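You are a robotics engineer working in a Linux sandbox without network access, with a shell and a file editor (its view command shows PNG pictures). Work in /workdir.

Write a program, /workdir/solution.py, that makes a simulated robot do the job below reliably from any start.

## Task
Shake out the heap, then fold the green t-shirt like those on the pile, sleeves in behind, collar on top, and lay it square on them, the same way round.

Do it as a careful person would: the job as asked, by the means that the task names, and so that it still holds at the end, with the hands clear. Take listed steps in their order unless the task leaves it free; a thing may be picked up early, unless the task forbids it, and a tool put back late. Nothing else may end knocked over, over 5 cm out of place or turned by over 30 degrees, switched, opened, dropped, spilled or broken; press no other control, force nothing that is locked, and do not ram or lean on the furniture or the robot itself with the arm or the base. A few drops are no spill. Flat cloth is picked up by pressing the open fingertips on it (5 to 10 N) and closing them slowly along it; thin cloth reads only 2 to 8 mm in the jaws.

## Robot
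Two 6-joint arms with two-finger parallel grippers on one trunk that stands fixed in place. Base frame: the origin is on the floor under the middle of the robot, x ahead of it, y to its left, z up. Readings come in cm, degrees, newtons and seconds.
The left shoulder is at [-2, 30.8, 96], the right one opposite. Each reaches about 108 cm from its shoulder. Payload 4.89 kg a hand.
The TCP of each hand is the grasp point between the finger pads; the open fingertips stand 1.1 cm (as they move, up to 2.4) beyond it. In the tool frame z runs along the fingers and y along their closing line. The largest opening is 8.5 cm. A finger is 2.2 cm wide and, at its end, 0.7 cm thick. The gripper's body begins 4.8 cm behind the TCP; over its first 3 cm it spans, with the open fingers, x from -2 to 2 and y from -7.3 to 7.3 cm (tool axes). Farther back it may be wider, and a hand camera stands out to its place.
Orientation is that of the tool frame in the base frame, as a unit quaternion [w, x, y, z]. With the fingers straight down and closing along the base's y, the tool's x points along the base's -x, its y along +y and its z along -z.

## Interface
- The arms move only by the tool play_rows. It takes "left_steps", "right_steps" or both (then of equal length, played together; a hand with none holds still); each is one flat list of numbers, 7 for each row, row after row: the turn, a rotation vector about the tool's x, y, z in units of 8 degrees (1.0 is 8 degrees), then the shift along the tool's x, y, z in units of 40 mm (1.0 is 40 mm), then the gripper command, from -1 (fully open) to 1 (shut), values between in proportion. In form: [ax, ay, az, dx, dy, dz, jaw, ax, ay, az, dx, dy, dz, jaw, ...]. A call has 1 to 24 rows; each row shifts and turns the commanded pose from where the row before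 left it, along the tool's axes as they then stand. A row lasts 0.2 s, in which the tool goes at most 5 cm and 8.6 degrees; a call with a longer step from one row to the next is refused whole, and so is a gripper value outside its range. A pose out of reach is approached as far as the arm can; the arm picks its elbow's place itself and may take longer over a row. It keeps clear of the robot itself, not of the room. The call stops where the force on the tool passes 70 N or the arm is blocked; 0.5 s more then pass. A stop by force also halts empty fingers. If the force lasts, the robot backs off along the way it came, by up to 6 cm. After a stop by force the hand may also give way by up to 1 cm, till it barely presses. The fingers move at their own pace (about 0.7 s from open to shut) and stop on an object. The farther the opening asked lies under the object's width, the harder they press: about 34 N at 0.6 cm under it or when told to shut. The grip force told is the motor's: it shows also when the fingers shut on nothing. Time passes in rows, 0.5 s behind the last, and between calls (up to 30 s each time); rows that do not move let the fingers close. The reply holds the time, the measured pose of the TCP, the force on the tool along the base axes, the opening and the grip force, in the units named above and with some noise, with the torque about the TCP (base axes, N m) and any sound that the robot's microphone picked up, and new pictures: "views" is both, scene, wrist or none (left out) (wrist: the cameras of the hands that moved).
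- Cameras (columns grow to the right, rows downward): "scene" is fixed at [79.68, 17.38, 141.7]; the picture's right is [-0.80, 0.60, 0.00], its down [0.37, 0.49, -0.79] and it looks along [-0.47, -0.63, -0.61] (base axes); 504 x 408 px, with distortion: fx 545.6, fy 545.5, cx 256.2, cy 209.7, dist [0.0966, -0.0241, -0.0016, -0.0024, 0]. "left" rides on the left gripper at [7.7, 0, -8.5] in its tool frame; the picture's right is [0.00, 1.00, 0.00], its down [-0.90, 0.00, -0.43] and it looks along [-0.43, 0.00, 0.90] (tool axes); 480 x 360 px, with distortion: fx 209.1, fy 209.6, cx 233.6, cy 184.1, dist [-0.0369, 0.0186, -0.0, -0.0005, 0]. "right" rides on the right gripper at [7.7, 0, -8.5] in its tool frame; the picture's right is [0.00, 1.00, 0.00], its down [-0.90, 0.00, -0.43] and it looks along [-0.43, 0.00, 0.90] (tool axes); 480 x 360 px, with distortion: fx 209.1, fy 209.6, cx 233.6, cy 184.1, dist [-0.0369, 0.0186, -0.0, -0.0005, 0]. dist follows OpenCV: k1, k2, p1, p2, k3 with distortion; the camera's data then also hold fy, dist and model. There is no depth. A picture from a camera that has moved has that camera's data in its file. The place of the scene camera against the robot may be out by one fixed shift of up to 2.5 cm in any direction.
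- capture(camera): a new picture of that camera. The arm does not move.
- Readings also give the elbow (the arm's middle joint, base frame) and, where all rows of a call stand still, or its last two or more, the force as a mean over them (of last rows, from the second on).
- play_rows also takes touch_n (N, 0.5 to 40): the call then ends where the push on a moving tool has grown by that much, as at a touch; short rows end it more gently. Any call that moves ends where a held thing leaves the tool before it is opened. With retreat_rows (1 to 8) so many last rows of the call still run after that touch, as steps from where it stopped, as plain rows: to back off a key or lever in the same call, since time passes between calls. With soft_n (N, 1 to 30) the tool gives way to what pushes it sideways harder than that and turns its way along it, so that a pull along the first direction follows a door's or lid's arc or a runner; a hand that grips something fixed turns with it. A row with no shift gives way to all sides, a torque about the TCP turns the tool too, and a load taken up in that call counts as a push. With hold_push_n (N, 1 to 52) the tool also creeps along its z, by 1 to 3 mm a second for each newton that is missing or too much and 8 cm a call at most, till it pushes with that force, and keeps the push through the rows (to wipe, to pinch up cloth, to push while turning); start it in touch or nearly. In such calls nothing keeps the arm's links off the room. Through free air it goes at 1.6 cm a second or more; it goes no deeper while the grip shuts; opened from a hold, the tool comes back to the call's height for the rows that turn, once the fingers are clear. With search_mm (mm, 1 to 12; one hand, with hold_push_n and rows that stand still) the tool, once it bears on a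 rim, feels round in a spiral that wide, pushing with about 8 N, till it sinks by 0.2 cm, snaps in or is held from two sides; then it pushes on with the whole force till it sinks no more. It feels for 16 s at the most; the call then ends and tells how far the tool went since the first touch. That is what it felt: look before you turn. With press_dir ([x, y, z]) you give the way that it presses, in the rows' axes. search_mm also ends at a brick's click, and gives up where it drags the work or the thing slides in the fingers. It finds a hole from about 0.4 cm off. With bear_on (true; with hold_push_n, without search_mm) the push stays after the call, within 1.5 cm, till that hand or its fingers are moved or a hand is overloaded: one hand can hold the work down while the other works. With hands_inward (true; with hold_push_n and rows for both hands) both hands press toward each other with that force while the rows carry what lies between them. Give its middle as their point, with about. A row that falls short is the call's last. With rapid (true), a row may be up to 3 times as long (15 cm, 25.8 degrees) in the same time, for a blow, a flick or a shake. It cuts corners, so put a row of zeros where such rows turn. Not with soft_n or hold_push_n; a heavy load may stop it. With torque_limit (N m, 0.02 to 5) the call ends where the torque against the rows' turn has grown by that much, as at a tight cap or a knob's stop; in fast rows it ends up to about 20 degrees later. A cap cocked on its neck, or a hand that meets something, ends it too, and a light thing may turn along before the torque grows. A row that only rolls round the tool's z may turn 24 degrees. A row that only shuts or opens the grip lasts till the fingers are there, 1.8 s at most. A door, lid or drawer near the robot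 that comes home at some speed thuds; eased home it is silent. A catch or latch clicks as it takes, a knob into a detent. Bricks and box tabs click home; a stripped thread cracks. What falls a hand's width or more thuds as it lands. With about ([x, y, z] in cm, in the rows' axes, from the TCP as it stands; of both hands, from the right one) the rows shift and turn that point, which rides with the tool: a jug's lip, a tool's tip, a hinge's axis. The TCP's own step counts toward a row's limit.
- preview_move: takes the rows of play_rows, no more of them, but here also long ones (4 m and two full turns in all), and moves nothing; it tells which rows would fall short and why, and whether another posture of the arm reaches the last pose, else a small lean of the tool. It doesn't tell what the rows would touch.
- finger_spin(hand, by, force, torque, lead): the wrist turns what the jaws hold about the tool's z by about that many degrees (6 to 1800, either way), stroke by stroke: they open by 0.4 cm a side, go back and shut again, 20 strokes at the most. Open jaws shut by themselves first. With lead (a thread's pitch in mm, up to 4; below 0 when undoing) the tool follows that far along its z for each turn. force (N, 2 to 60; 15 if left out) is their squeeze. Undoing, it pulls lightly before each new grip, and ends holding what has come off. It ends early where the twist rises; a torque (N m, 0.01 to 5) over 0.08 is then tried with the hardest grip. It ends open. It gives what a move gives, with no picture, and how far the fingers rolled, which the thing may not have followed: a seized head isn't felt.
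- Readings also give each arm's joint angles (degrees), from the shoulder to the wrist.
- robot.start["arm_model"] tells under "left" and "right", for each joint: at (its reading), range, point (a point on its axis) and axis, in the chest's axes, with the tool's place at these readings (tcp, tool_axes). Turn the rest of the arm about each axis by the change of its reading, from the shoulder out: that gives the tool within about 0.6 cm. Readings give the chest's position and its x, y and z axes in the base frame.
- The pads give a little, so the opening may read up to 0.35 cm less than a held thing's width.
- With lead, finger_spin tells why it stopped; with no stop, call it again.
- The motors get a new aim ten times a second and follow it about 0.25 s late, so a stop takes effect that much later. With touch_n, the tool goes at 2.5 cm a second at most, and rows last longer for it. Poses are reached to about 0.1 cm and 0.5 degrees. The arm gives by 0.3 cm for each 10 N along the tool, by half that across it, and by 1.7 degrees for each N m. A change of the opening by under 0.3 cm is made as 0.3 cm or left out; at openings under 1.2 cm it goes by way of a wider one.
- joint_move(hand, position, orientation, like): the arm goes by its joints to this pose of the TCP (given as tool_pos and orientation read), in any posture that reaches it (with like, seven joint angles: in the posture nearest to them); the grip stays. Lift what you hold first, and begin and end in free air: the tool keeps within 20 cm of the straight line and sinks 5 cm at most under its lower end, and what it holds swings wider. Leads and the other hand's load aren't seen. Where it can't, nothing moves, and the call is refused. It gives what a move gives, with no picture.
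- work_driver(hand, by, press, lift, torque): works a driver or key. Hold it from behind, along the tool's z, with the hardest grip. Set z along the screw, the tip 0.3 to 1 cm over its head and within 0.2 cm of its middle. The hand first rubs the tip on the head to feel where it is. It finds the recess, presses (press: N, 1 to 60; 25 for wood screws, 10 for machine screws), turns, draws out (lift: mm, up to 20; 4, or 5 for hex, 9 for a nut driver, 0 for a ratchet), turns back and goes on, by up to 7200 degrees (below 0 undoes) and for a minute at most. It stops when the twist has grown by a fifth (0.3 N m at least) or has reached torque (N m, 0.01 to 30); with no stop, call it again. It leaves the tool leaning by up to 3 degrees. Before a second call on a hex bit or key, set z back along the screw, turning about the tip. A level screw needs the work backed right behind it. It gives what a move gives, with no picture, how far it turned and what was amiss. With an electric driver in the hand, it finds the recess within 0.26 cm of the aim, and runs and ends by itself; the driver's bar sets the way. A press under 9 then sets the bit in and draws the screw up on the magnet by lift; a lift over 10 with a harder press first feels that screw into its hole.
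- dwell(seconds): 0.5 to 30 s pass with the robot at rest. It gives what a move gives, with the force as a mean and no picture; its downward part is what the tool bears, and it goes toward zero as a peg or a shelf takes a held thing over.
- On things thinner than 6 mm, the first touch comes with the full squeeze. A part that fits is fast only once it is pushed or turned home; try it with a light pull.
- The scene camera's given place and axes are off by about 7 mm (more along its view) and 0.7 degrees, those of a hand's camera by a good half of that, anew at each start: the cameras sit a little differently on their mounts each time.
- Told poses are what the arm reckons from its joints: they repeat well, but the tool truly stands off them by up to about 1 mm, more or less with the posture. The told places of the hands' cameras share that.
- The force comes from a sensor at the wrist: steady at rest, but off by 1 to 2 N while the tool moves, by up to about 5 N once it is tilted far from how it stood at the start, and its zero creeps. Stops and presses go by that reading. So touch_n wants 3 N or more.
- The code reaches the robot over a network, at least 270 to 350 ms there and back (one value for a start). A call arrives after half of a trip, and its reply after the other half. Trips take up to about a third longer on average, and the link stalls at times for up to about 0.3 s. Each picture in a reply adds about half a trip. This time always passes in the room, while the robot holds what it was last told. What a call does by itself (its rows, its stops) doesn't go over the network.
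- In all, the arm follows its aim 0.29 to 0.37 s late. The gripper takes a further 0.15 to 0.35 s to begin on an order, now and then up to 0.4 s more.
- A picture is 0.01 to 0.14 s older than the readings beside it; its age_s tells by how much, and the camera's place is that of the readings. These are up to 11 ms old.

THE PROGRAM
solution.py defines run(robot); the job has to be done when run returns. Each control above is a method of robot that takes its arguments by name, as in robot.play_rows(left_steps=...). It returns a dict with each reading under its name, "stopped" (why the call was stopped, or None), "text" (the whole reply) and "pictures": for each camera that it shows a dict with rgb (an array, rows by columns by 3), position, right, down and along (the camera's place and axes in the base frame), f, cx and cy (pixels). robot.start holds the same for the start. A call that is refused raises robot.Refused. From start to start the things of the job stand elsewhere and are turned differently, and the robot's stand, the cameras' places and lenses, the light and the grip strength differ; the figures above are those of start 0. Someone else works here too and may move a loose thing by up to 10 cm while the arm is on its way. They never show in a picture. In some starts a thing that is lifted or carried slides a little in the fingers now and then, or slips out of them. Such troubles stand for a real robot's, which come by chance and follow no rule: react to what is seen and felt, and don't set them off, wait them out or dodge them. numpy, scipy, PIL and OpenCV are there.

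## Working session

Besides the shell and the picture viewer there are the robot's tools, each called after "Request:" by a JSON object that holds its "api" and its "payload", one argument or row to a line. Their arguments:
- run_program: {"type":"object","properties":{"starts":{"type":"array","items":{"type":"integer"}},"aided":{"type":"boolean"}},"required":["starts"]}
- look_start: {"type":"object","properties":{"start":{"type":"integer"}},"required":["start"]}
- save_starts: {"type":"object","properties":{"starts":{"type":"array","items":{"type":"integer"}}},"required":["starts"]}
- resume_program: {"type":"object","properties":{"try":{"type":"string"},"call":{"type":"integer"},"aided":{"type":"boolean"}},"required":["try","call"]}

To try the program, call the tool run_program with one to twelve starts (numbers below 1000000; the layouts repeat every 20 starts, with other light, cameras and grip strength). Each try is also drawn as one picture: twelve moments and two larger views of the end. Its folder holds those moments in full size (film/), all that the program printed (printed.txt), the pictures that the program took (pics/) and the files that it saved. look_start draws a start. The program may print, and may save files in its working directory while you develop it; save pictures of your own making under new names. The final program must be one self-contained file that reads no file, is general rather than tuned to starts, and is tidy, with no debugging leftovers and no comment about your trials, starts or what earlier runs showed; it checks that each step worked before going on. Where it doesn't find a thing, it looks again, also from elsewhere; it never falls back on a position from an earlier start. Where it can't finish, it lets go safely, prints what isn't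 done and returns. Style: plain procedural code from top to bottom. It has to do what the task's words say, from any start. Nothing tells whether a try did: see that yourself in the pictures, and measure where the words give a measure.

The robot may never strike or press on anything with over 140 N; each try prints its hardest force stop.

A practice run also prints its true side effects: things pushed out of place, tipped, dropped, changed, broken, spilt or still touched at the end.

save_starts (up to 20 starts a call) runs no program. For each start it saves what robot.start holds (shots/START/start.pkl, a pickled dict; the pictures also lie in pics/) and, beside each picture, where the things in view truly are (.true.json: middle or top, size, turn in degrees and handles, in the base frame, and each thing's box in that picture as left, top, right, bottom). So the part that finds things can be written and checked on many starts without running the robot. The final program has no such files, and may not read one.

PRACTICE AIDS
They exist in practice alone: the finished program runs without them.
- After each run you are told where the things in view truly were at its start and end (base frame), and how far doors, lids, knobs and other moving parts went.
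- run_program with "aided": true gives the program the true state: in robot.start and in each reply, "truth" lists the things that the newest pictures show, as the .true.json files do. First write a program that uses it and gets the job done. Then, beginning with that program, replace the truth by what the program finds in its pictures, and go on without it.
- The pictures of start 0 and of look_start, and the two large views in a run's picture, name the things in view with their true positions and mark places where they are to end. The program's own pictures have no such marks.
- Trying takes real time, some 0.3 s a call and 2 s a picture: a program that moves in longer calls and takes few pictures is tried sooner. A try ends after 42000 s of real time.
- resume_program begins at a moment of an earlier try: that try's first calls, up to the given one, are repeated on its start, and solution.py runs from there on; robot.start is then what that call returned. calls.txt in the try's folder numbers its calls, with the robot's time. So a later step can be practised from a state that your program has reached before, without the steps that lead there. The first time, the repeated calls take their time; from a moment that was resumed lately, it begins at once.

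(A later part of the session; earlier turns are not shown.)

```bash
cd /workdir; ls; ls src dev old runs; wc -l src/* solution.py; diff -r src old/src_027 | head -80
```

```text
dev
old
pics
runs
shots
solution.py
src
start0
view
dev:
arm.py
build.sh
c1.py
c2.py
c3.py
c4.py
c5.py
c6.py
cyc.py
e1.py
e10.py
e10a.py
e11.py
e12.py
e13.py
e14.py
e15.py
e16.py
e2.py
e3.py
e4.py
e5.py
e6.py
e7.py
e8a.py
e9.py
final.sh
geo.py
h1.py
h2.py
h3.py
half.py
kin.py
lib.py
lib2.py
lib3.py
m10.py
m11.py
m5.py
m6.py
m9.py
mock.py
mock.sh
mont.py
mx.py
ov.py
p1.py
p2.py
pusherr.npy
st2.py
stage.py
stages.py
stk.py
stk2.py
v1.py
v10.py
v11.py
v12.py
v13.py
v14.py
v15.py
v16.py
v17.py
v2.py
v3.py
v4.py
v5.py
v6.py
v7.py
v8.py
v9.py
x1.py
x2.py
x3.py
x_base.py
xv.py
zoom.py

old:
clean_025.py
clean_027.py
solution_021.py
src_015
src_016
src_020
src_021
src_023
src_025b
src_027
src_031
src_e9

runs:
003_start0
004_start0
004_start12
004_start5
005_start11
005_start12
005_start14
005_start15
005_start16
005_start17
005_start18
005_start19
005_start3
005_start6
005_start7
005_start9
006_start11
006_start12
006_start14
006_start15
006_start16
006_start18
006_start19
006_start6
006_start7
006_start9
007_start11
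007_start12
007_start14
007_start15
007_start16
007_start18
007_start19
007_start3
007_start6
007_start7
007_start9
008_start0
008_start1
008_start11
008_start12
008_start14
008_start15
008_start16
008_start18
008_start19
008_start3
008_start6
008_start9
009_start0
009_start1
009_start11
009_start12
009_start15
009_start3
009_start6
010_start1
010_start11
010_start12
010_start15
010_start16
010_start19
010_start3
010_start9
011_start0
011_start1
011_start11
011_start12
011_start14
011_start15
011_start18
011_start19
011_start3
011_start6
011_start7
011_start9
012_start0
012_start1
012_start10
012_start13
012_start16
012_start17
012_start19
012_start2
012_start3
012_start4
012_start5
012_start8
013_start0
013_start1
013_start11
013_start12
013_start13
013_start14
013_start15
013_start16
013_start19
013_start3
013_start6
013_start9
014_start0
014_start1
014_start11
014_start13
014_start15
014_start16
014_start2
014_start3
014_start5
014_start6
014_start8
014_start9
015_start0
015_start1
015_start11
015_start12
015_start13
015_start14
015_start16
015_start19
015_start3
015_start6
015_start8
015_start9
016_start20
016_start21
016_start23
016_start26
016_start28
016_start29
016_start31
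016_start32
016_start33
016_start34
016_start36
016_start39
017_start29
018_start29
019_start29
020_start10009
020_start1002
020_start11016
020_start12011
020_start2004
020_start3005
020_start4007
020_start5010
020_start6015
020_start7018
020_start8003
020_start9006
021_start100
021_start121
021_start148
021_start172
021_start193
021_start214
021_start239
021_start244
021_start267
021_start295
021_start311
021_start322
022_start100
023_start404
023_start420
023_start443
023_start473
023_start489
023_start516
023_start538
023_start546
023_start570
023_start585
023_start611
023_start622
024_start100
025_start704
025_start720
025_start743
025_start773
025_start789
025_start816
025_start838
025_start846
025_start870
025_start885
025_start911
025_start922
026_start17
027_start1103
027_start1125
027_start1146
027_start1169
027_start1190
027_start1216
027_start1238
027_start1253
027_start1271
027_start1282
027_start1308
027_start1321
028_start1103
029_start1103
030_start1125
031_start1103

src:
a_head.py
b_vision.py
c_motion.py
d_pile.py
dbg.py
e_fold.py
    72 src/a_head.py
   226 src/b_vision.py
   231 src/c_motion.py
   153 src/d_pile.py
    23 src/dbg.py
   412 src/e_fold.py
  1060 solution.py
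  2177 total
diff -r src/c_motion.py old/src_027/c_motion.py
85,90c85,88
<         stopped = now['reading']['stopped']
<         if stopped and 'touch_n' in options:
<             return
<         if stopped: show('  STOP ' + stopped)    #DBG
<         if stopped and 'other arm' not in stopped:    # an arm that keeps clear of the other may be near enough
<             raise Mishap(stopped)
---
>         if now['reading']['stopped']:
>             if 'touch_n' in options:
>                 return
>             raise Mishap(now['reading']['stopped'])
156c154
<                           for back in (8, 3.3)]
---
>                           for back in (12, 3.3)]
diff -r src/e_fold.py old/src_027/e_fold.py
11c11
<     y = max(hem_line() + 54, 41)
---
>     y = max(hem_line() + 55, 37)
13c13
<     return np.array([max(room['near_edge'] + 17, np.clip(x, 48, 52)), y, -90])
---
>     return np.array([max(room['near_edge'] + 17, np.clip(x, 44, 52)), y, -90])
206c206
<     fold, last = np.array([max(room['near_edge'] + 22.5, 55), max(hem_line() + 32, 19)]), 175
---
>     fold, last = np.array([max(room['near_edge'] + 22.5, 55), max(hem_line() + 33, 15)]), 175
```

```bash
cd /workdir; cat src/a_head.py src/b_vision.py
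```

```text
"""Shake out a heaped t-shirt, fold it like the shirts on the pile and lay it on them.

Lengths are in cm and angles in degrees, in the robot's base frame.
"""
import cv2
import numpy as np
from scipy import ndimage, optimize
from scipy.spatial.transform import Rotation

HANDS = ('left', 'right')
SIDE = {'left': 1, 'right': -1}
ARM_BASE = {'left': np.array([6.0, 42.0, 96.0]), 'right': np.array([6.0, -42.0, 96.0])}
UP = np.array([0.0, 0.0, 1.0])
OPEN, SHUT = 8.5, 0.0
CAMERA = np.array([7.7, 0.0, -8.5])
TILT = 6    # a shirt that hangs by its side stays flat only while its collar end is the lower one
PATIENCE = 1400    # seconds after which the job is not begun afresh

# The ways in which a hand may swing and twist away from a wanted orientation to ease the arm.
SWINGS = Rotation.concatenate([
    Rotation.from_rotvec([(a, b, 0) for a in range(-90, 91, 3) for b in range(-90, 91, 3) if np.hypot(a, b) <= 95],
                         degrees=True) * Rotation.from_euler('z', twist, degrees=True)
    for twist in (0, -12, 12, -25, 25)])
SWING_SIZES, SWINGS = np.degrees(SWINGS.magnitude()), SWINGS.as_matrix()

# Half the outline of the flat shirt, as (sideways, up) from the middle of the back of its neck.
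OUTLINE = np.array([(0, 0), (4, 0.5), (7.6, 2.2), (9, 0.8), (21, -4.5), (37, -15.3), (29.7, -28), (24.7, -26)])
SLEEVE_TIP = np.array([37, -15.3])
SHIRT_LENGTH = 65.5
COLLAR_SEAM = np.array([(1.2 - 9.6 * np.cos(t), 8.5 * np.sin(t)) for t in np.linspace(-1.35, 1.35, 40)])
PRINT_TO_NECK, PRINT_SLANT = 21.5, 6.3
TABLE_SIZE = np.array([80.0, 153.0])    # its far edge and its left end stand against walls
BOARD_RIM = np.array([3.6, 3.5])    # how much longer and wider the board is than the shirts on it

# The map on which pictures are laid out, as seen from straight above.
CELL = 0.25
MAP_ORIGIN = np.array([10.0, -80.0])
MAP = MAP_ORIGIN + CELL * np.stack(np.mgrid[:460, :880], axis=-1)

now = {}    # the robot, its latest readings and the openings last asked of its jaws
room = {}   # what has been measured of the table and the pile


class Mishap(Exception):
    """A step did not work out."""


# ---------------------------------------------------------------- geometry

def toward(angle):
    return np.array([np.cos(np.radians(angle)), np.sin(np.radians(angle))])


def angle_of(vector):
    return np.degrees(np.arctan2(vector[1], vector[0]))


def wrap(angle, around=0, period=360):
    return (angle - around + period / 2) % period - period / 2 + around


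def frame(angle):
    return np.column_stack([toward(angle), toward(angle + 90)])


def unit(vector):
    return np.asarray(vector, float) / np.linalg.norm(vector)


def point(xy, z):
    return np.array([xy[0], xy[1], z], float)


# ---------------------------------------------------------------- seeing

def sample(picture, image, points):
    """The image's values where the points (rows x columns x 3) show; NaN where the hand hides them."""
    axes = np.array([picture['right'], picture['down'], picture['along']], np.float32)
    local = (points - np.array(picture['position'])).astype(np.float32) @ axes.T
    depth = np.maximum(local[..., 2], 0.1)
    x, y = np.clip(local[..., 0] / depth, -2, 2), np.clip(local[..., 1] / depth, -2, 2)
    k1, k2, p1, p2, k3 = picture['dist']
    r2 = x * x + y * y
    gain = 1 + r2 * (k1 + r2 * (k2 + r2 * k3))
    column = (x * gain + 2 * p1 * x * y + p2 * (r2 + 2 * x * x)) * picture['f'] + picture['cx']
    row = (y * gain + p1 * (r2 + 2 * y * y) + 2 * p2 * x * y) * picture['fy'] + picture['cy']
    values = cv2.remap(image, column.astype(np.float32), row.astype(np.float32), cv2.INTER_LINEAR,
                       borderValue=np.nan)
    values[(y > 0.6) | ((y > 0.12) & (np.abs(x) > 0.33)) | (r2 > 2.5) | (depth < 5)] = np.nan
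    return values


def green_image(picture):
    """About 1 on the green cloth and 0 elsewhere."""
    red, green, blue = cv2.split(np.log(cv2.GaussianBlur(picture['rgb'].astype(np.float32), (3, 3), 0) + 8))
    tint = green - 0.6 * red - 0.4 * blue
    tint[blue > green + 0.12] = 0
    return np.clip((tint - 0.03) / 0.31, 0, 1)


def level(z):
    return np.dstack([MAP, np.full(MAP.shape[:2], z)])


def green_map(picture, z):
    return sample(picture, green_image(picture), level(z))


def at(cells, places):
    """A map's values at these places."""
    return ndimage.map_coordinates(cells, np.moveaxis(places - MAP_ORIGIN, -1, 0) / CELL, order=1, mode='nearest')


def depth_in(mask):
    return ndimage.distance_transform_edt(mask) * CELL


def near(xy, radius):
    return np.linalg.norm(MAP - xy, axis=-1) < radius


def patches(mask):
    """The sizeable connected parts of a mask with their holes filled, the largest first."""
    labels, _ = ndimage.label(cv2.morphologyEx(mask.astype(np.uint8), cv2.MORPH_OPEN, np.ones((3, 3))))
    areas = np.bincount(labels.ravel())[1:] * CELL ** 2
    return [ndimage.binary_fill_holes(labels == k + 1) for k in np.argsort(-areas) if areas[k] > 100]


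def box_of(mask, near_angle=0):
    """Middle, angle, size (along that angle, across it) and fullness of the rectangle a patch forms."""
    points = MAP[mask]
    angle = wrap(cv2.minAreaRect(points.astype(np.float32))[2], near_angle, 90)
    for _ in range(2):
        local = points @ frame(angle)
        low, high = local.min(axis=0), local.max(axis=0)
        stations = np.linspace(0.8 * low[0] + 0.2 * high[0], 0.2 * low[0] + 0.8 * high[0], 12)
        cuts = [local[np.abs(local[:, 0] - station) < 0.5, 1] for station in stations]
        sides = np.array([(cut.min(), cut.max()) for cut in cuts])
        turn = np.degrees(np.arctan(np.polyfit(stations, sides.mean(axis=1), 1)[0]))
        angle += turn
    angle -= turn
    across = np.median(sides, axis=0)
    along = np.percentile(local[:, 0], [0.5, 99.5])
    size = np.array([along[1] - along[0], across[1] - across[0]]) + CELL
    middle = frame(angle) @ [along.mean(), across.mean()]
    inside = (np.abs((points - middle) @ frame(angle)) < size / 2 + 1).all(axis=1)
    fullness = min(inside.sum() * CELL ** 2 / size.prod(), inside.mean())
    return {'middle': middle, 'angle': angle, 'size': size, 'fullness': fullness}


def within(box, margin):
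    local = (MAP - box['middle']) @ frame(box['angle'])
    return (np.abs(local) < box['size'] / 2 + margin).all(axis=-1)


def table_edge(pictures, axis, inside, stretch):
    """Going down one axis from a place on the table, the first straight step in brightness."""
    places = np.arange(inside, inside - 75, -CELL)
    grid = np.meshgrid(places, np.arange(*stretch, 0.5), indexing='ij')
    points = np.dstack([grid[axis], grid[1 - axis], np.full(grid[0].shape, room['table'])])
    steps = []
    for picture in pictures:
        light = np.log(picture['rgb'].astype(np.float32).mean(axis=2) + 10)
        light[green_image(picture) > 0.4] = np.nan
        light = sample(picture, light, points)
        steps.append(light[6:] - light[:-6])
    steps = np.ma.masked_invalid(np.hstack(steps))
    strength = np.abs(np.ma.median(steps, axis=1).filled(0)) * (steps.count(axis=1) > 25)
    strength = ndimage.gaussian_filter1d(strength, 2)
    if strength.max() < 0.08:
        raise Mishap('an edge of the table is not to be seen')
    first = np.argmax(strength > min(0.12, 0.5 * strength.max()))
    return places[3 + first + np.argmax(strength[first:first + 10])]


def shirt_patch(picture):
    """The loose shirt's patch on the table (None if there is none), and which cells were in view."""
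    green = green_map(picture, room['table'] + 0.8)
    found = patches((green > 0.5) & ~within(room['pile'], 3))
    return (found[0] if found else None), np.isfinite(green)


def outermost(mask, middle, bias):
    """A place on the table just inside the patch's tip that is farthest from the middle, biased one way."""
    usable = (depth_in(mask) >= 1.3) & (MAP[..., 0] < 96)
    usable &= (MAP[..., 1] > room['right_edge'] + 2.5) & (MAP[..., 0] > max(room['near_edge'] + 2.5, 28))
    if not usable.any():
        raise Mishap('no part of the shirt can be pinched')
    places = MAP[usable]
    score = np.linalg.norm(places - middle, axis=1) + (places - middle) @ bias
    return places[near(places[np.argmax(score)], 3)[usable] & (score > score.max() - 0.8)].mean(axis=0)


def outline_points(side):
    """Points along the neck, both shoulders and one sleeve, and the outward normals there."""
    corners = np.vstack([OUTLINE[4:0:-1] * (-1, 1), OUTLINE])
    points, normals = [], []
    for a, b in zip(corners, corners[1:]):
        count = int(np.ceil(np.linalg.norm(b - a)))
        points += [a + (b - a) * (k + 0.5) / count for k in range(count)]
        normals += [unit((a[1] - b[1], b[0] - a[0]))] * count
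    return np.array(points)[:, ::-1] * (1, side), np.array(normals)[:, ::-1] * (1, side)


def fit_shoulders(mask, seen):
    """Neck, direction of the collar, side of the spread sleeve and the share of the outline that fits."""
    depth = depth_in(mask) - depth_in(~mask)
    coarse = np.where(mask, 1, -1 * seen)[::4, ::4].astype(np.float32)
    best = (-np.inf,)
    for side in (1, -1):
        points, normals = outline_points(side)
        for angle in range(0, 360, 5):
            kernel = np.zeros((91, 91), np.float32)
            for offset in (-2.5, -1.2, 1.2, 2.5):
                cells = np.rint((points + offset * normals) @ frame(angle).T).astype(int) + 45
                np.add.at(kernel, tuple(cells.T), -np.sign(offset))
            score = cv2.filter2D(coarse, -1, kernel, borderType=cv2.BORDER_CONSTANT)
            if score.max() > best[0]:
                best = (score.max(), MAP_ORIGIN + np.unravel_index(np.argmax(score), score.shape), angle, side)
    _, neck, angle, side = best
    points = outline_points(side)[0]

    def misfit(guess):
        return at(depth, guess[:2] + points @ frame(guess[2]).T)

    result = optimize.least_squares(misfit, [*neck, angle], loss='cauchy', f_scale=0.5, diff_step=1e-3).x
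    return result[:2], result[2], side, np.mean(np.abs(misfit(result)) < 1.2)


def print_on(picture, z, mask):
    """The area of the white print inside a patch, the print's middle and the line on which it stands upright."""
    green = np.nan_to_num(green_map(picture, z), nan=1)
    white = np.clip(1 - green / 0.7, 0, 1) * (depth_in(mask) > 2)
    if white.sum() < 100:
        return 0, None, None
    places, weights = MAP[white > 0], white[white > 0]
    shortest = np.linalg.eigh(np.cov(places.T, aweights=weights))[1][:, 0]
    return white.sum() * CELL ** 2, np.average(places, axis=0, weights=weights), angle_of(shortest) + PRINT_SLANT


def creases(picture, z):
    """How much darker the green cloth is at each cell than round about it."""
    light = np.log(picture['rgb'][..., 1].astype(np.float32) + 8)
    light[ndimage.minimum_filter(green_image(picture), 3) < 0.55] = np.nan
    light = sample(picture, light, level(z))
    known = np.isfinite(light).astype(np.float32)
    fine, broad = (cv2.GaussianBlur(np.nan_to_num(light), (0, 0), blur) / (cv2.GaussianBlur(known, (0, 0), blur) + 1e-6)
                   for blur in (1, 4))
    return (broad - fine) * known


def fit_collar(dark, neck, angle, leeway):
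    """The share of the collar's front seam that shows among the creases, and the neck's place that fits it best."""
    steps = np.arange(-leeway, leeway + CELL, CELL)
    necks = neck + np.stack(np.meshgrid(steps, steps, indexing='ij'), axis=-1).reshape(-1, 2)
    seams = at(dark, necks[:, None] + COLLAR_SEAM @ frame(angle).T)
    best = np.argmax(np.clip(seams, -0.02, 0.02).mean(axis=1))
    return np.mean(seams[best] > 0.008), necks[best]


def front_of(picture, z, mask):
    """The neck of the shirt in a patch and the way its collar points; None unless print and collar both show."""
    area, middle, upright = print_on(picture, z, mask)
    if area < 25:
        return None
    dark = creases(picture, z)
    fits = [(*fit_collar(dark, middle + PRINT_TO_NECK * toward(angle), angle, 3.5), angle)
            for angle in (upright, upright + 180)]
    share, neck, angle = max(fits, key=lambda fit: fit[0])
    now['share'] = share, min(f[0] for f in fits), area    #DBG
    if share < 0.75:
        return None
    return neck, wrap(angle + wrap(angle_of(neck - middle) + 1.3 - angle) / 2)


def span(mask, origin, angle, axis, station):
    """In the frame at an origin and angle: where a patch begins and ends along one axis, at a station on the other."""
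    local = (MAP[mask] - origin) @ frame(angle)
    band = local[np.abs(local[:, 1 - axis] - station) < 1, axis]
    if len(band) < 20:
        raise Mishap('the shirt does not lie where it was laid')
    return band.min(), band.max()


def lowest_tip(pictures, hold):
    """The lowest point of the cloth hanging from a hold, carved from several views; None if unseen."""
    x, y, z = np.meshgrid(np.arange(-22, 22, 0.5) + hold[0], np.arange(-22, 22, 0.5) + hold[1],
                          np.arange(room['table'] + 7, hold[2] - 40, 0.5), indexing='ij')
    points = np.stack([x, y, z], axis=-1).reshape(-1, x.shape[2], 3)
    solid = np.all([sample(p, green_image(p), points) > 0.5 for p in pictures], axis=0).reshape(x.shape)
    labels, _ = ndimage.label(solid, np.ones((3, 3, 3)))
    eye = np.mean([picture['position'] for picture in pictures], axis=0)
    aloft = labels[solid & (z > eye[2])]    # what shows above the camera cannot be the pile
    if len(aloft) < 200:
        return None
    body = points.reshape(*x.shape, 3)[labels == np.argmax(np.bincount(aloft))]
    slope = (body[:, 2] - eye[2]) / np.maximum((body - eye)[:, :2] @ unit((hold - eye)[:2]), 1)
    return body[slope < slope.min() + 0.015].mean(axis=0)
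```

```bash
cd /workdir; cat src/c_motion.py src/d_pile.py
```

```text
# ---------------------------------------------------------------- moving

def pose(hand):
    w, x, y, z = now['reading'][hand + '_orientation']
    return np.array(now['reading'][hand + '_tool_pos'], float), Rotation.from_quat([x, y, z, w]).as_matrix()


def tool(yaw, lean=0, lean_to=None):
    """Fingers down and closing square to the yaw, then swung out by the lean (toward the yaw by default)."""
    x, y = toward(yaw if lean_to is None else lean_to)
    swing = Rotation.from_rotvec([lean * y, -lean * x, 0], degrees=True)
    return (swing * Rotation.from_euler('z', yaw, degrees=True)).as_matrix() @ np.diag([-1.0, 1.0, -1.0])


def bearing(hand, xy):
    return angle_of(np.asarray(xy)[:2] - ARM_BASE[hand][:2])


def posture(hand, position, tools):
    """For each of these orientations: the wrist's place, the arm's stretch, the wrist's bend and the hand's roll."""
    wrist = position - 24.2 * tools[:, :, 2] - ARM_BASE[hand]
    radius = np.maximum(np.hypot(wrist[:, 0], wrist[:, 1]), 13.3)
    swivel = np.arctan2(wrist[:, 1], wrist[:, 0]) + SIDE[hand] * np.arcsin(13.3 / radius)
    outward = np.column_stack([np.cos(swivel), np.sin(swivel), 0 * swivel])
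    link = np.cross(tools[:, :, 2], np.cross(UP, outward))
    bend = np.maximum(np.linalg.norm(link, axis=1), 1e-6)
    link /= bend[:, None]
    forearm_end = wrist - 10 * link
    stretch = np.hypot((forearm_end * outward).sum(axis=1), forearm_end[:, 2])
    roll = np.degrees(np.arctan2(-(link * tools[:, :, 1]).sum(axis=1), -(link * tools[:, :, 0]).sum(axis=1)))
    return wrist, stretch, bend, roll


def strain(hand, position, tools):
    """By how much each of these orientations would take the arm past its limits; 0 where it is at ease."""
    wrist, stretch, bend, roll = posture(hand, position, tools)
    rolled = posture(hand, pose(hand)[0], pose(hand)[1][None])[3]
    roll = np.abs(np.where(np.abs(roll - rolled) > 270, wrap(roll, rolled), roll))    # it cannot roll through its stop
    fingers, radius = tools[:, :, 2], np.hypot(wrist[:, 0], wrist[:, 1])
    floor = min(position[2] - 2.4, room['table'] + 6)
    camera = position + tools @ CAMERA
    knuckle = position - 8 * fingers + 7 * np.abs(tools[:, :, 1])
    farthest = np.max([camera + 3, knuckle, wrist + ARM_BASE[hand] + 5], axis=0)[:, :2]
    knuckle_z = position[2] - 6.5 * np.abs(tools[:, 2, 1]) - 7.5 * tools[:, 2, 2]
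    excess = [stretch - 79.5, 21 - stretch, 19 - radius, (roll - 165) / 5, (0.45 - bend) * 30,
              floor + 3.5 - camera[:, 2], floor + 1.5 - knuckle_z, *(farthest + 1.5 - room['walls']).T]
    return np.maximum(excess, 0).sum(axis=0)


def eased(hand, position, wanted):
    """The pose at this position whose orientation is nearest to the wanted one and within reach."""
    if strain(hand, position, wanted[None])[0] == 0:
        return position, wanted
    options = SWINGS @ wanted
    return position, options[np.argmin(SWING_SIZES + 40 * strain(hand, position, options))]


def place(hand, xy, height, yaw, lean=0, lean_to=None):
    return eased(hand, point(xy, room['table'] + height), tool(yaw, lean, lean_to))


def in_reach(hand, xy, height, yaw):
    position, orientation = place(hand, xy, height, yaw)
    return strain(hand, position, orientation[None])[0] < 0.5


def play(paths, views=None, **options):
    """Run each hand through its list of (position, orientation, opening), one row to each."""
    count = len(next(iter(paths.values())))
    for first in range(0, count, 24):
        steps = {}
        for hand, path in paths.items():
            position, orientation = path[first - 1][:2] if first else pose(hand)
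            rows = []
            for next_position, next_orientation, opening in path[first:first + 24]:
                turn = Rotation.from_matrix(orientation.T @ next_orientation).as_rotvec(degrees=True)
                rows += [*turn / 8, *orientation.T @ (next_position - position) / 4, 1 - 2 * opening / OPEN]
                position, orientation = next_position, next_orientation
                now[hand] = opening
            steps[hand + '_steps'] = [float(value) for value in rows]
        if views and first + 24 >= count:
            steps['views'] = views
        now['reading'] = now['robot'].play_rows(**steps, **options)
        stopped = now['reading']['stopped']
        if stopped and 'touch_n' in options:
            return
        if stopped: show('  STOP ' + stopped)    #DBG
        if stopped and 'other arm' not in stopped:    # an arm that keeps clear of the other may be near enough
            raise Mishap(stopped)
        for hand, path in paths.items():
            if np.linalg.norm(pose(hand)[0] - path[first:first + 24][-1][0]) > 4 and not options:
                raise Mishap(f'the {hand} hand fell short')


def move(step=4.0, turn=7.5, opening=None, **options):
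    """Take the hands named together through their lists of poses, at most step cm to a row."""
    ways = {hand: [pose(hand)] + options.pop(hand) for hand in HANDS if hand in options}
    paths = {hand: [] for hand in ways}
    for leg in range(len(next(iter(ways.values()))) - 1):
        shifts = {hand: way[leg + 1][0] - way[leg][0] for hand, way in ways.items()}
        turns = {hand: Rotation.from_matrix(way[leg][1].T @ way[leg + 1][1]).as_rotvec(degrees=True)
                 for hand, way in ways.items()}
        count = int(np.ceil(max(1, *(np.linalg.norm(shift) / step for shift in shifts.values()),
                                *(np.linalg.norm(angle) / turn for angle in turns.values()))))
        for hand, way in ways.items():
            position, orientation = way[leg]
            for share in np.arange(1, count + 1) / count:
                rolled = orientation @ Rotation.from_rotvec(turns[hand] * share, degrees=True).as_matrix()
                paths[hand].append((position + shifts[hand] * share, rolled, now[hand] if opening is None else opening))
    play(paths, **options)
    for hand, way in ways.items():    #DBG
        if np.linalg.norm(pose(hand)[0] - way[-1][0]) > 0.9 and 'touch_n' not in options: log('  short', hand, pose(hand)[0], way[-1][0])    #DBG


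def gap(hand):
    return now['reading'][hand + '_finger_gap']


def squeeze(hand):
    return now['reading'][hand + '_grasp_force']


def holding(hand):
    return now[hand] == SHUT and gap(hand) > 0.08


def check_hold(hands):
    if not all(holding(hand) for hand in hands):
        raise Mishap('the cloth is not in the fingers')


def set_jaws(openings):
    play({hand: [(*pose(hand), opening)] for hand, opening in openings.items()})


def tighten(hands):
    """The jaws can come to rest on soft cloth with little force: ease them open and shut them again."""
    if any(gap(hand) > 1.1 for hand in hands):
        set_jaws({hand: SHUT for hand in hands})
    for _ in range(2):
        slack = [hand for hand in hands if holding(hand) and squeeze(hand) < 8]
        if slack:
            show('slack')    #DBG
            set_jaws({hand: gap(hand) + 0.35 for hand in slack})
            set_jaws({hand: SHUT for hand in slack})


def pinch(spots, opening=4.5, height=0):
    """Pinch up the cloth at each hand's spot (place, yaw, lean, way of the lean) by pressing on it and closing."""
    for _ in range(2):
        ways = {}
        for hand, (xy, *stance) in spots.items():
            orientation = place(hand, xy, height + 2, *stance)[1]
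            ways[hand] = [eased(hand, point(xy, room['table'] + height) - back * orientation[:, 2], orientation)
                          for back in (8, 3.3)]
        move(opening=opening, **ways)
        closing = [opening] * 4 + [0.6 * opening, SHUT, SHUT]
        play({hand: [(pose(hand)[0] + 0.06 * (k % 2 == 0) * pose(hand)[1][:, 0], pose(hand)[1], width)
                     for k, width in enumerate(closing)] for hand in spots}, hold_push_n=7)
        tighten(list(spots))
        show('pinched')    #DBG
        spots = {hand: spot for hand, spot in spots.items() if not holding(hand)}
        if not spots:
            return
        set_jaws({hand: opening for hand in spots})
    raise Mishap('the fingers closed on nothing')


def release(hands, opening=2.5, drift=0):
    """Open the jaws a little and draw back; once clear of the cloth, drift away from the robot."""
    set_jaws({hand: opening for hand in hands})
    move(step=4.5, **{hand: [eased(hand, pose(hand)[0] - back * pose(hand)[1][:, 2] + (out, 0, 0), pose(hand)[1])
                             for back, out in ((1, 0), (2.5, 0), (5, 0.2 * drift), (8, 0.6 * drift), (11, drift))]
                      for hand in hands})


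def shake(hands, stroke, times):
    paths = {}
    for hand in hands:
        position, orientation = pose(hand)
        paths[hand] = [(position - UP * drop, orientation, SHUT) for drop in (stroke, stroke, 0, 0)] * times
    play(paths, rapid=True)
    check_hold(hands)


def view_pose(hand, xy, height):
    """The pose that puts the hand's camera as nearly above a place as the arm allows."""
    homeward = unit(ARM_BASE[hand][:2] - xy)
    for back in range(0, 80, 2):
        eye = point(xy + back * homeward, room['table'] + height)
        orientation = tool(0, np.degrees(np.arctan2(xy[0] - eye[0], height)) - 10)
        if strain(hand, eye - orientation @ CAMERA, orientation[None])[0] == 0:
            break
    return eye - orientation @ CAMERA, orientation


def snap(hand):
    return now['robot'].capture(camera=hand)['pictures'][hand]


def look(hand, xy, height):
    """A picture from above a place."""
    move(opening=OPEN, **{hand: [view_pose(hand, np.asarray(xy, float), height)]})
    return snap(hand)


def parked(hand):
    return place(hand, (48, 62 if hand == 'left' else min(-35, room['right_edge'] - 10)), 42, 0)


def park(hand):
    """Take a hand out of the way, untwisting its wrist first."""
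    position = pose(hand)[0]
    if np.linalg.norm(position - parked(hand)[0]) > 2:
        halfway = (2 * position + parked(hand)[0]) / 3
        height = max(halfway[2] - room['table'], 30)
        move(opening=OPEN, **{hand: [place(hand, halfway, height, bearing(hand, halfway)), parked(hand)]})


def feel(xy, z):
    """The height of what the left hand meets on its way down from z."""
    position, orientation = eased('left', point(xy, z), tool(0))
    move(left=[(position, orientation)])
    move(left=[(position - 22 * UP, orientation)], step=0.7, touch_n=4)
    if not now['reading']['stopped']:
        raise Mishap('nothing was felt under the hand')
    position = pose('left')[0]
    show('felt')    #DBG
    move(left=[(position + 12 * UP, orientation)])
    return position[2] - 1.1 - 5 * abs(orientation[2, 1])

# ---------------------------------------------------------------- the table and the pile

def survey():
    """Find the pile and the heap, and measure the table and the pile."""
    for y in (10, 40, -15):
        pictures = []
        for x in (66, 44):
            move(**{hand: [view_pose(hand, np.array([x, y + 33 * SIDE[hand]]), 66)] for hand in HANDS})
            pictures += [snap(hand) for hand in HANDS]
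        green = np.any([green_map(picture, room['table'] + 3) > 0.5 for picture in pictures], axis=0)
        boxes = [box_of(patch) for patch in patches(green)]
        if len(boxes) >= 2:
            break
    else:
        raise Mishap('the heap and the pile are not both in sight')
    pile, heap = sorted(boxes[:2], key=lambda box: -box['fullness'] * box['size'].prod())
    room['pile'], room['shirt'] = pile, heap['middle']
    room['pile_top'] = feel(pile['middle'], 95)
    room['table'] = feel(pile['middle'] + 29 * unit(heap['middle'] - pile['middle']), room['pile_top'] + 8)

    x, y = heap['middle']
    room['right_edge'] = table_edge(pictures, 1, y + 15, (x - 35, x + 30))
    room['near_edge'] = table_edge(pictures, 0, x, (room['right_edge'] + 3, room['right_edge'] + 55))
    room['walls'] = TABLE_SIZE + (room['near_edge'], room['right_edge'])
    room['clear'] = y + 18
    room['pile'] = pile = measure_pile(pile)
    room['size'], room['home'] = pile['size'], np.array([*pile['middle'], pile['angle']])
    log('SURVEY', {k: v for k, v in room.items() if k != 'home'})    #DBG
    if not in_reach('right', work_pose()[:2] + (17, -13), 30, 90):
        raise Mishap('too little of the table is within reach of the right hand')


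def measure_pile(expected):
    """The rectangle that the pile forms, its angle that of the collars, looked for near where it is expected."""
    middle = expected['middle']
    for height in (54, 68, 44):
        picture = look('left', middle, height)
        found = patches((green_map(picture, room['pile_top'] - 1) > 0.5) & (MAP[..., 1] > room['clear']))
        found = [patch for patch in found if patch.sum() * CELL ** 2 > 500]
        if found:
            patch = min(found, key=lambda patch: np.linalg.norm(MAP[patch].mean(axis=0) - middle))
            front = front_of(picture, room['pile_top'], patch)
            box = box_of(patch, wrap(front[1], -50) if front else expected['angle'])
            log('  pile', box, front, now.get('share'), pile_truth())    #DBG
            sure = box['fullness'] > 0.88 and (front or 'home' in room)
            likely = height == 44 and np.abs(box['size'] - room.get('size', box['size'])).max() < 7
            if np.linalg.norm(box['middle'] - middle) < 12 and (sure or likely):
                return box
            middle = box['middle']
    raise Mishap('the pile is not where it was')


def pushes(start, end, slack, count=4):
    """For poses (x, y, angle) of the pile's board: the cost of sliding it from start to end in one arc
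    (infinite if the left hand cannot), and the places (as x + iy) and headings of the pushing fingers.

    The board rubs on its four corners; the sum of that friction tells which side to push, and where."""
    start, end = start[..., None, :], end[..., None, :]
    origin, chord = start[..., 0] + 1j * start[..., 1], (end - start)[..., :2] @ [1, 1j]
    facing, turn = np.exp(1j * np.radians(start[..., 2])), 1j * np.radians((end - start)[..., 2] + 1e-3)
    half_length, half_width = (room['size'] + BOARD_RIM) / 2
    corners = half_length * np.array([1, 1, -1, -1]) + 1j * half_width * np.array([1, -1, 1, -1])
    rubs = chord * turn / np.expm1(turn) / facing + turn * corners
    travel = np.abs(rubs).mean(axis=-1)
    rubs /= np.abs(rubs)
    force, moment = rubs.sum(axis=-1, keepdims=True), (corners.conj() * rubs).imag.sum(axis=-1, keepdims=True)
    quarter = np.rint(np.angle(force) * 2 / np.pi)
    force = force / 1j ** quarter + 1e-6
    depth, breadth = np.where(quarter % 2, half_width, half_length), np.where(quarter % 2, half_length, half_width)
    lever, slant = -(moment + depth * force.imag) / force.real, np.abs(np.angle(force, deg=True))

    turns = turn * np.linspace(0, 1, count)
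    middles, facings = origin + chord * np.expm1(turns) / np.expm1(turn), facing * np.exp(turns)
    headings = facings * 1j ** quarter
    fingers = middles + headings * (-depth - 0.7 + 1j * np.clip(lever, 6 - breadth, breadth - 6))
    reach = np.abs(fingers - 5 * headings - complex(*ARM_BASE['left'][:2]))
    rim = middles[..., None] + facings[..., None] * corners
    walls = room['walls'] - max(2 - 2 * slack, -0.5)
    possible = (slant < 20 + 6 * slack) & (np.abs(lever) < breadth - 4 + 2 * slack)
    possible = possible & (reach > max(35 - 3 * slack, 31)) & (reach < min(86 + 2.5 * slack, 90))
    for extent in (rim + 1 + 1j, fingers[..., None] + 9 + 9j, (fingers - 13 * headings)[..., None] + 3 + 3j):
        possible &= (extent.real.max(axis=-1) < walls[0]) & (extent.imag.max(axis=-1) < walls[1])
    possible &= rim.real.min(axis=-1) > room['near_edge'] - 1 - 3.5 * slack
    possible &= (rim.imag.min(axis=-1) > room['clear'] - 2 * slack) & (fingers.imag > room['clear'] + 5)
    return np.where(possible.all(axis=-1), travel + 0.5 * slant[..., 0], np.inf), fingers, np.angle(headings, deg=True)


def next_stop(here, goal):
    """The board's pose after the first of the fewest pushes that take it to the goal; None if there are none.
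    Later pushes are planned with more margin than the first, as the board never stops just where it should."""
    nudges = np.mgrid[-1:2, -1:2, -1:2].reshape(3, -1).T
    low, high = min(here[2], goal[2], -90) - 30, max(here[2], goal[2], 20) + 26
    for slack in (0, 0.5, 1, 1.5):
        stops = goal + nudges * (1, 1, 3)
        cost = pushes(here, stops, slack + 1)[0] + 8 * np.abs(nudges).sum(axis=1)
        if np.isinf(cost.min()):
            stops = np.mgrid[36:90:3, -10:105:3, low:high:10].reshape(3, -1).T
            first, last = pushes(here, stops, slack + 0.7)[0], pushes(stops, goal, slack)[0]
            cost = first + last
        if np.isinf(cost.min()):
            after, before = (np.flatnonzero(np.isfinite(leg)) for leg in (first, last))
            after, before = after[::len(after) // 400 + 1], before[::len(before) // 400 + 1]
            rest = pushes(stops[after, None], stops[before], slack)[0] + last[before]
            cost[after] = first[after] + rest.min(axis=1, initial=np.inf)
        if np.isfinite(cost.min()):
            return stops[np.argmin(cost)]
    return None


def push(here, stop):
    """Push the board from one pose to another with the left hand's open fingers against its rim.
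    Gives the pose in which it should then be."""
    _, places, headings = pushes(here, stop, 0, 12)
    places = np.column_stack([places.real, places.imag])
    spin = 180 * (np.abs(wrap(headings - [bearing('left', xy) for xy in places])).max() > 155)

    def finger(k, back, height):
        return (point(places[k] - back * toward(headings[k]), room['table'] + height),
                tool(headings[k] + spin, 10, headings[k]))

    start = finger(0, 3.5, 0)[0]
    move(opening=OPEN, left=[place('left', start, 26, headings[0] + spin), finger(0, 3.5, 14), finger(0, 3.5, 8.5)])
    move(step=0.7, touch_n=8, left=[finger(0, 3.5, 1.35)])
    show('down')    #DBG
    if pose('left')[0][2] > room['table'] + 1.8:
        move(left=[finger(0, 3.5, 14), place('left', start, 30, headings[0] + spin)])
        return here
    move(step=2.2, left=[finger(k, 0, 1.35) for k in range(12)])
    show('pushed')    #DBG
    move(left=[finger(-1, 3, 2.7), finger(-1, 3, 14), place('left', places[-1], 30, headings[-1] + spin)])
    return stop


def slide_pile(goal, tolerance):
    """Slide the pile on its board to a pose (x, y, angle). Tells if it got there, or near enough."""
    for attempt in range(9):
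        here = np.array([*room['pile']['middle'], room['pile']['angle']])
        miss = (np.abs(here - goal) / tolerance).max()
        if miss < 1:
            return True
        stop = next_stop(here, np.asarray(goal, float))
        log('PUSH from', here, 'to', np.asarray(goal, float), 'via', stop)    #DBG
        if stop is None or attempt == 8:
            return miss < 1.7
        if miss < 1.6 and np.abs(stop - goal).max() > 3.5:    # not worth a detour
            return True
        stop = push(here, stop)
        room['pile'] = measure_pile({'middle': stop[:2], 'angle': stop[2]})


def find_pile():
    room['pile'] = measure_pile(room['pile'])
```

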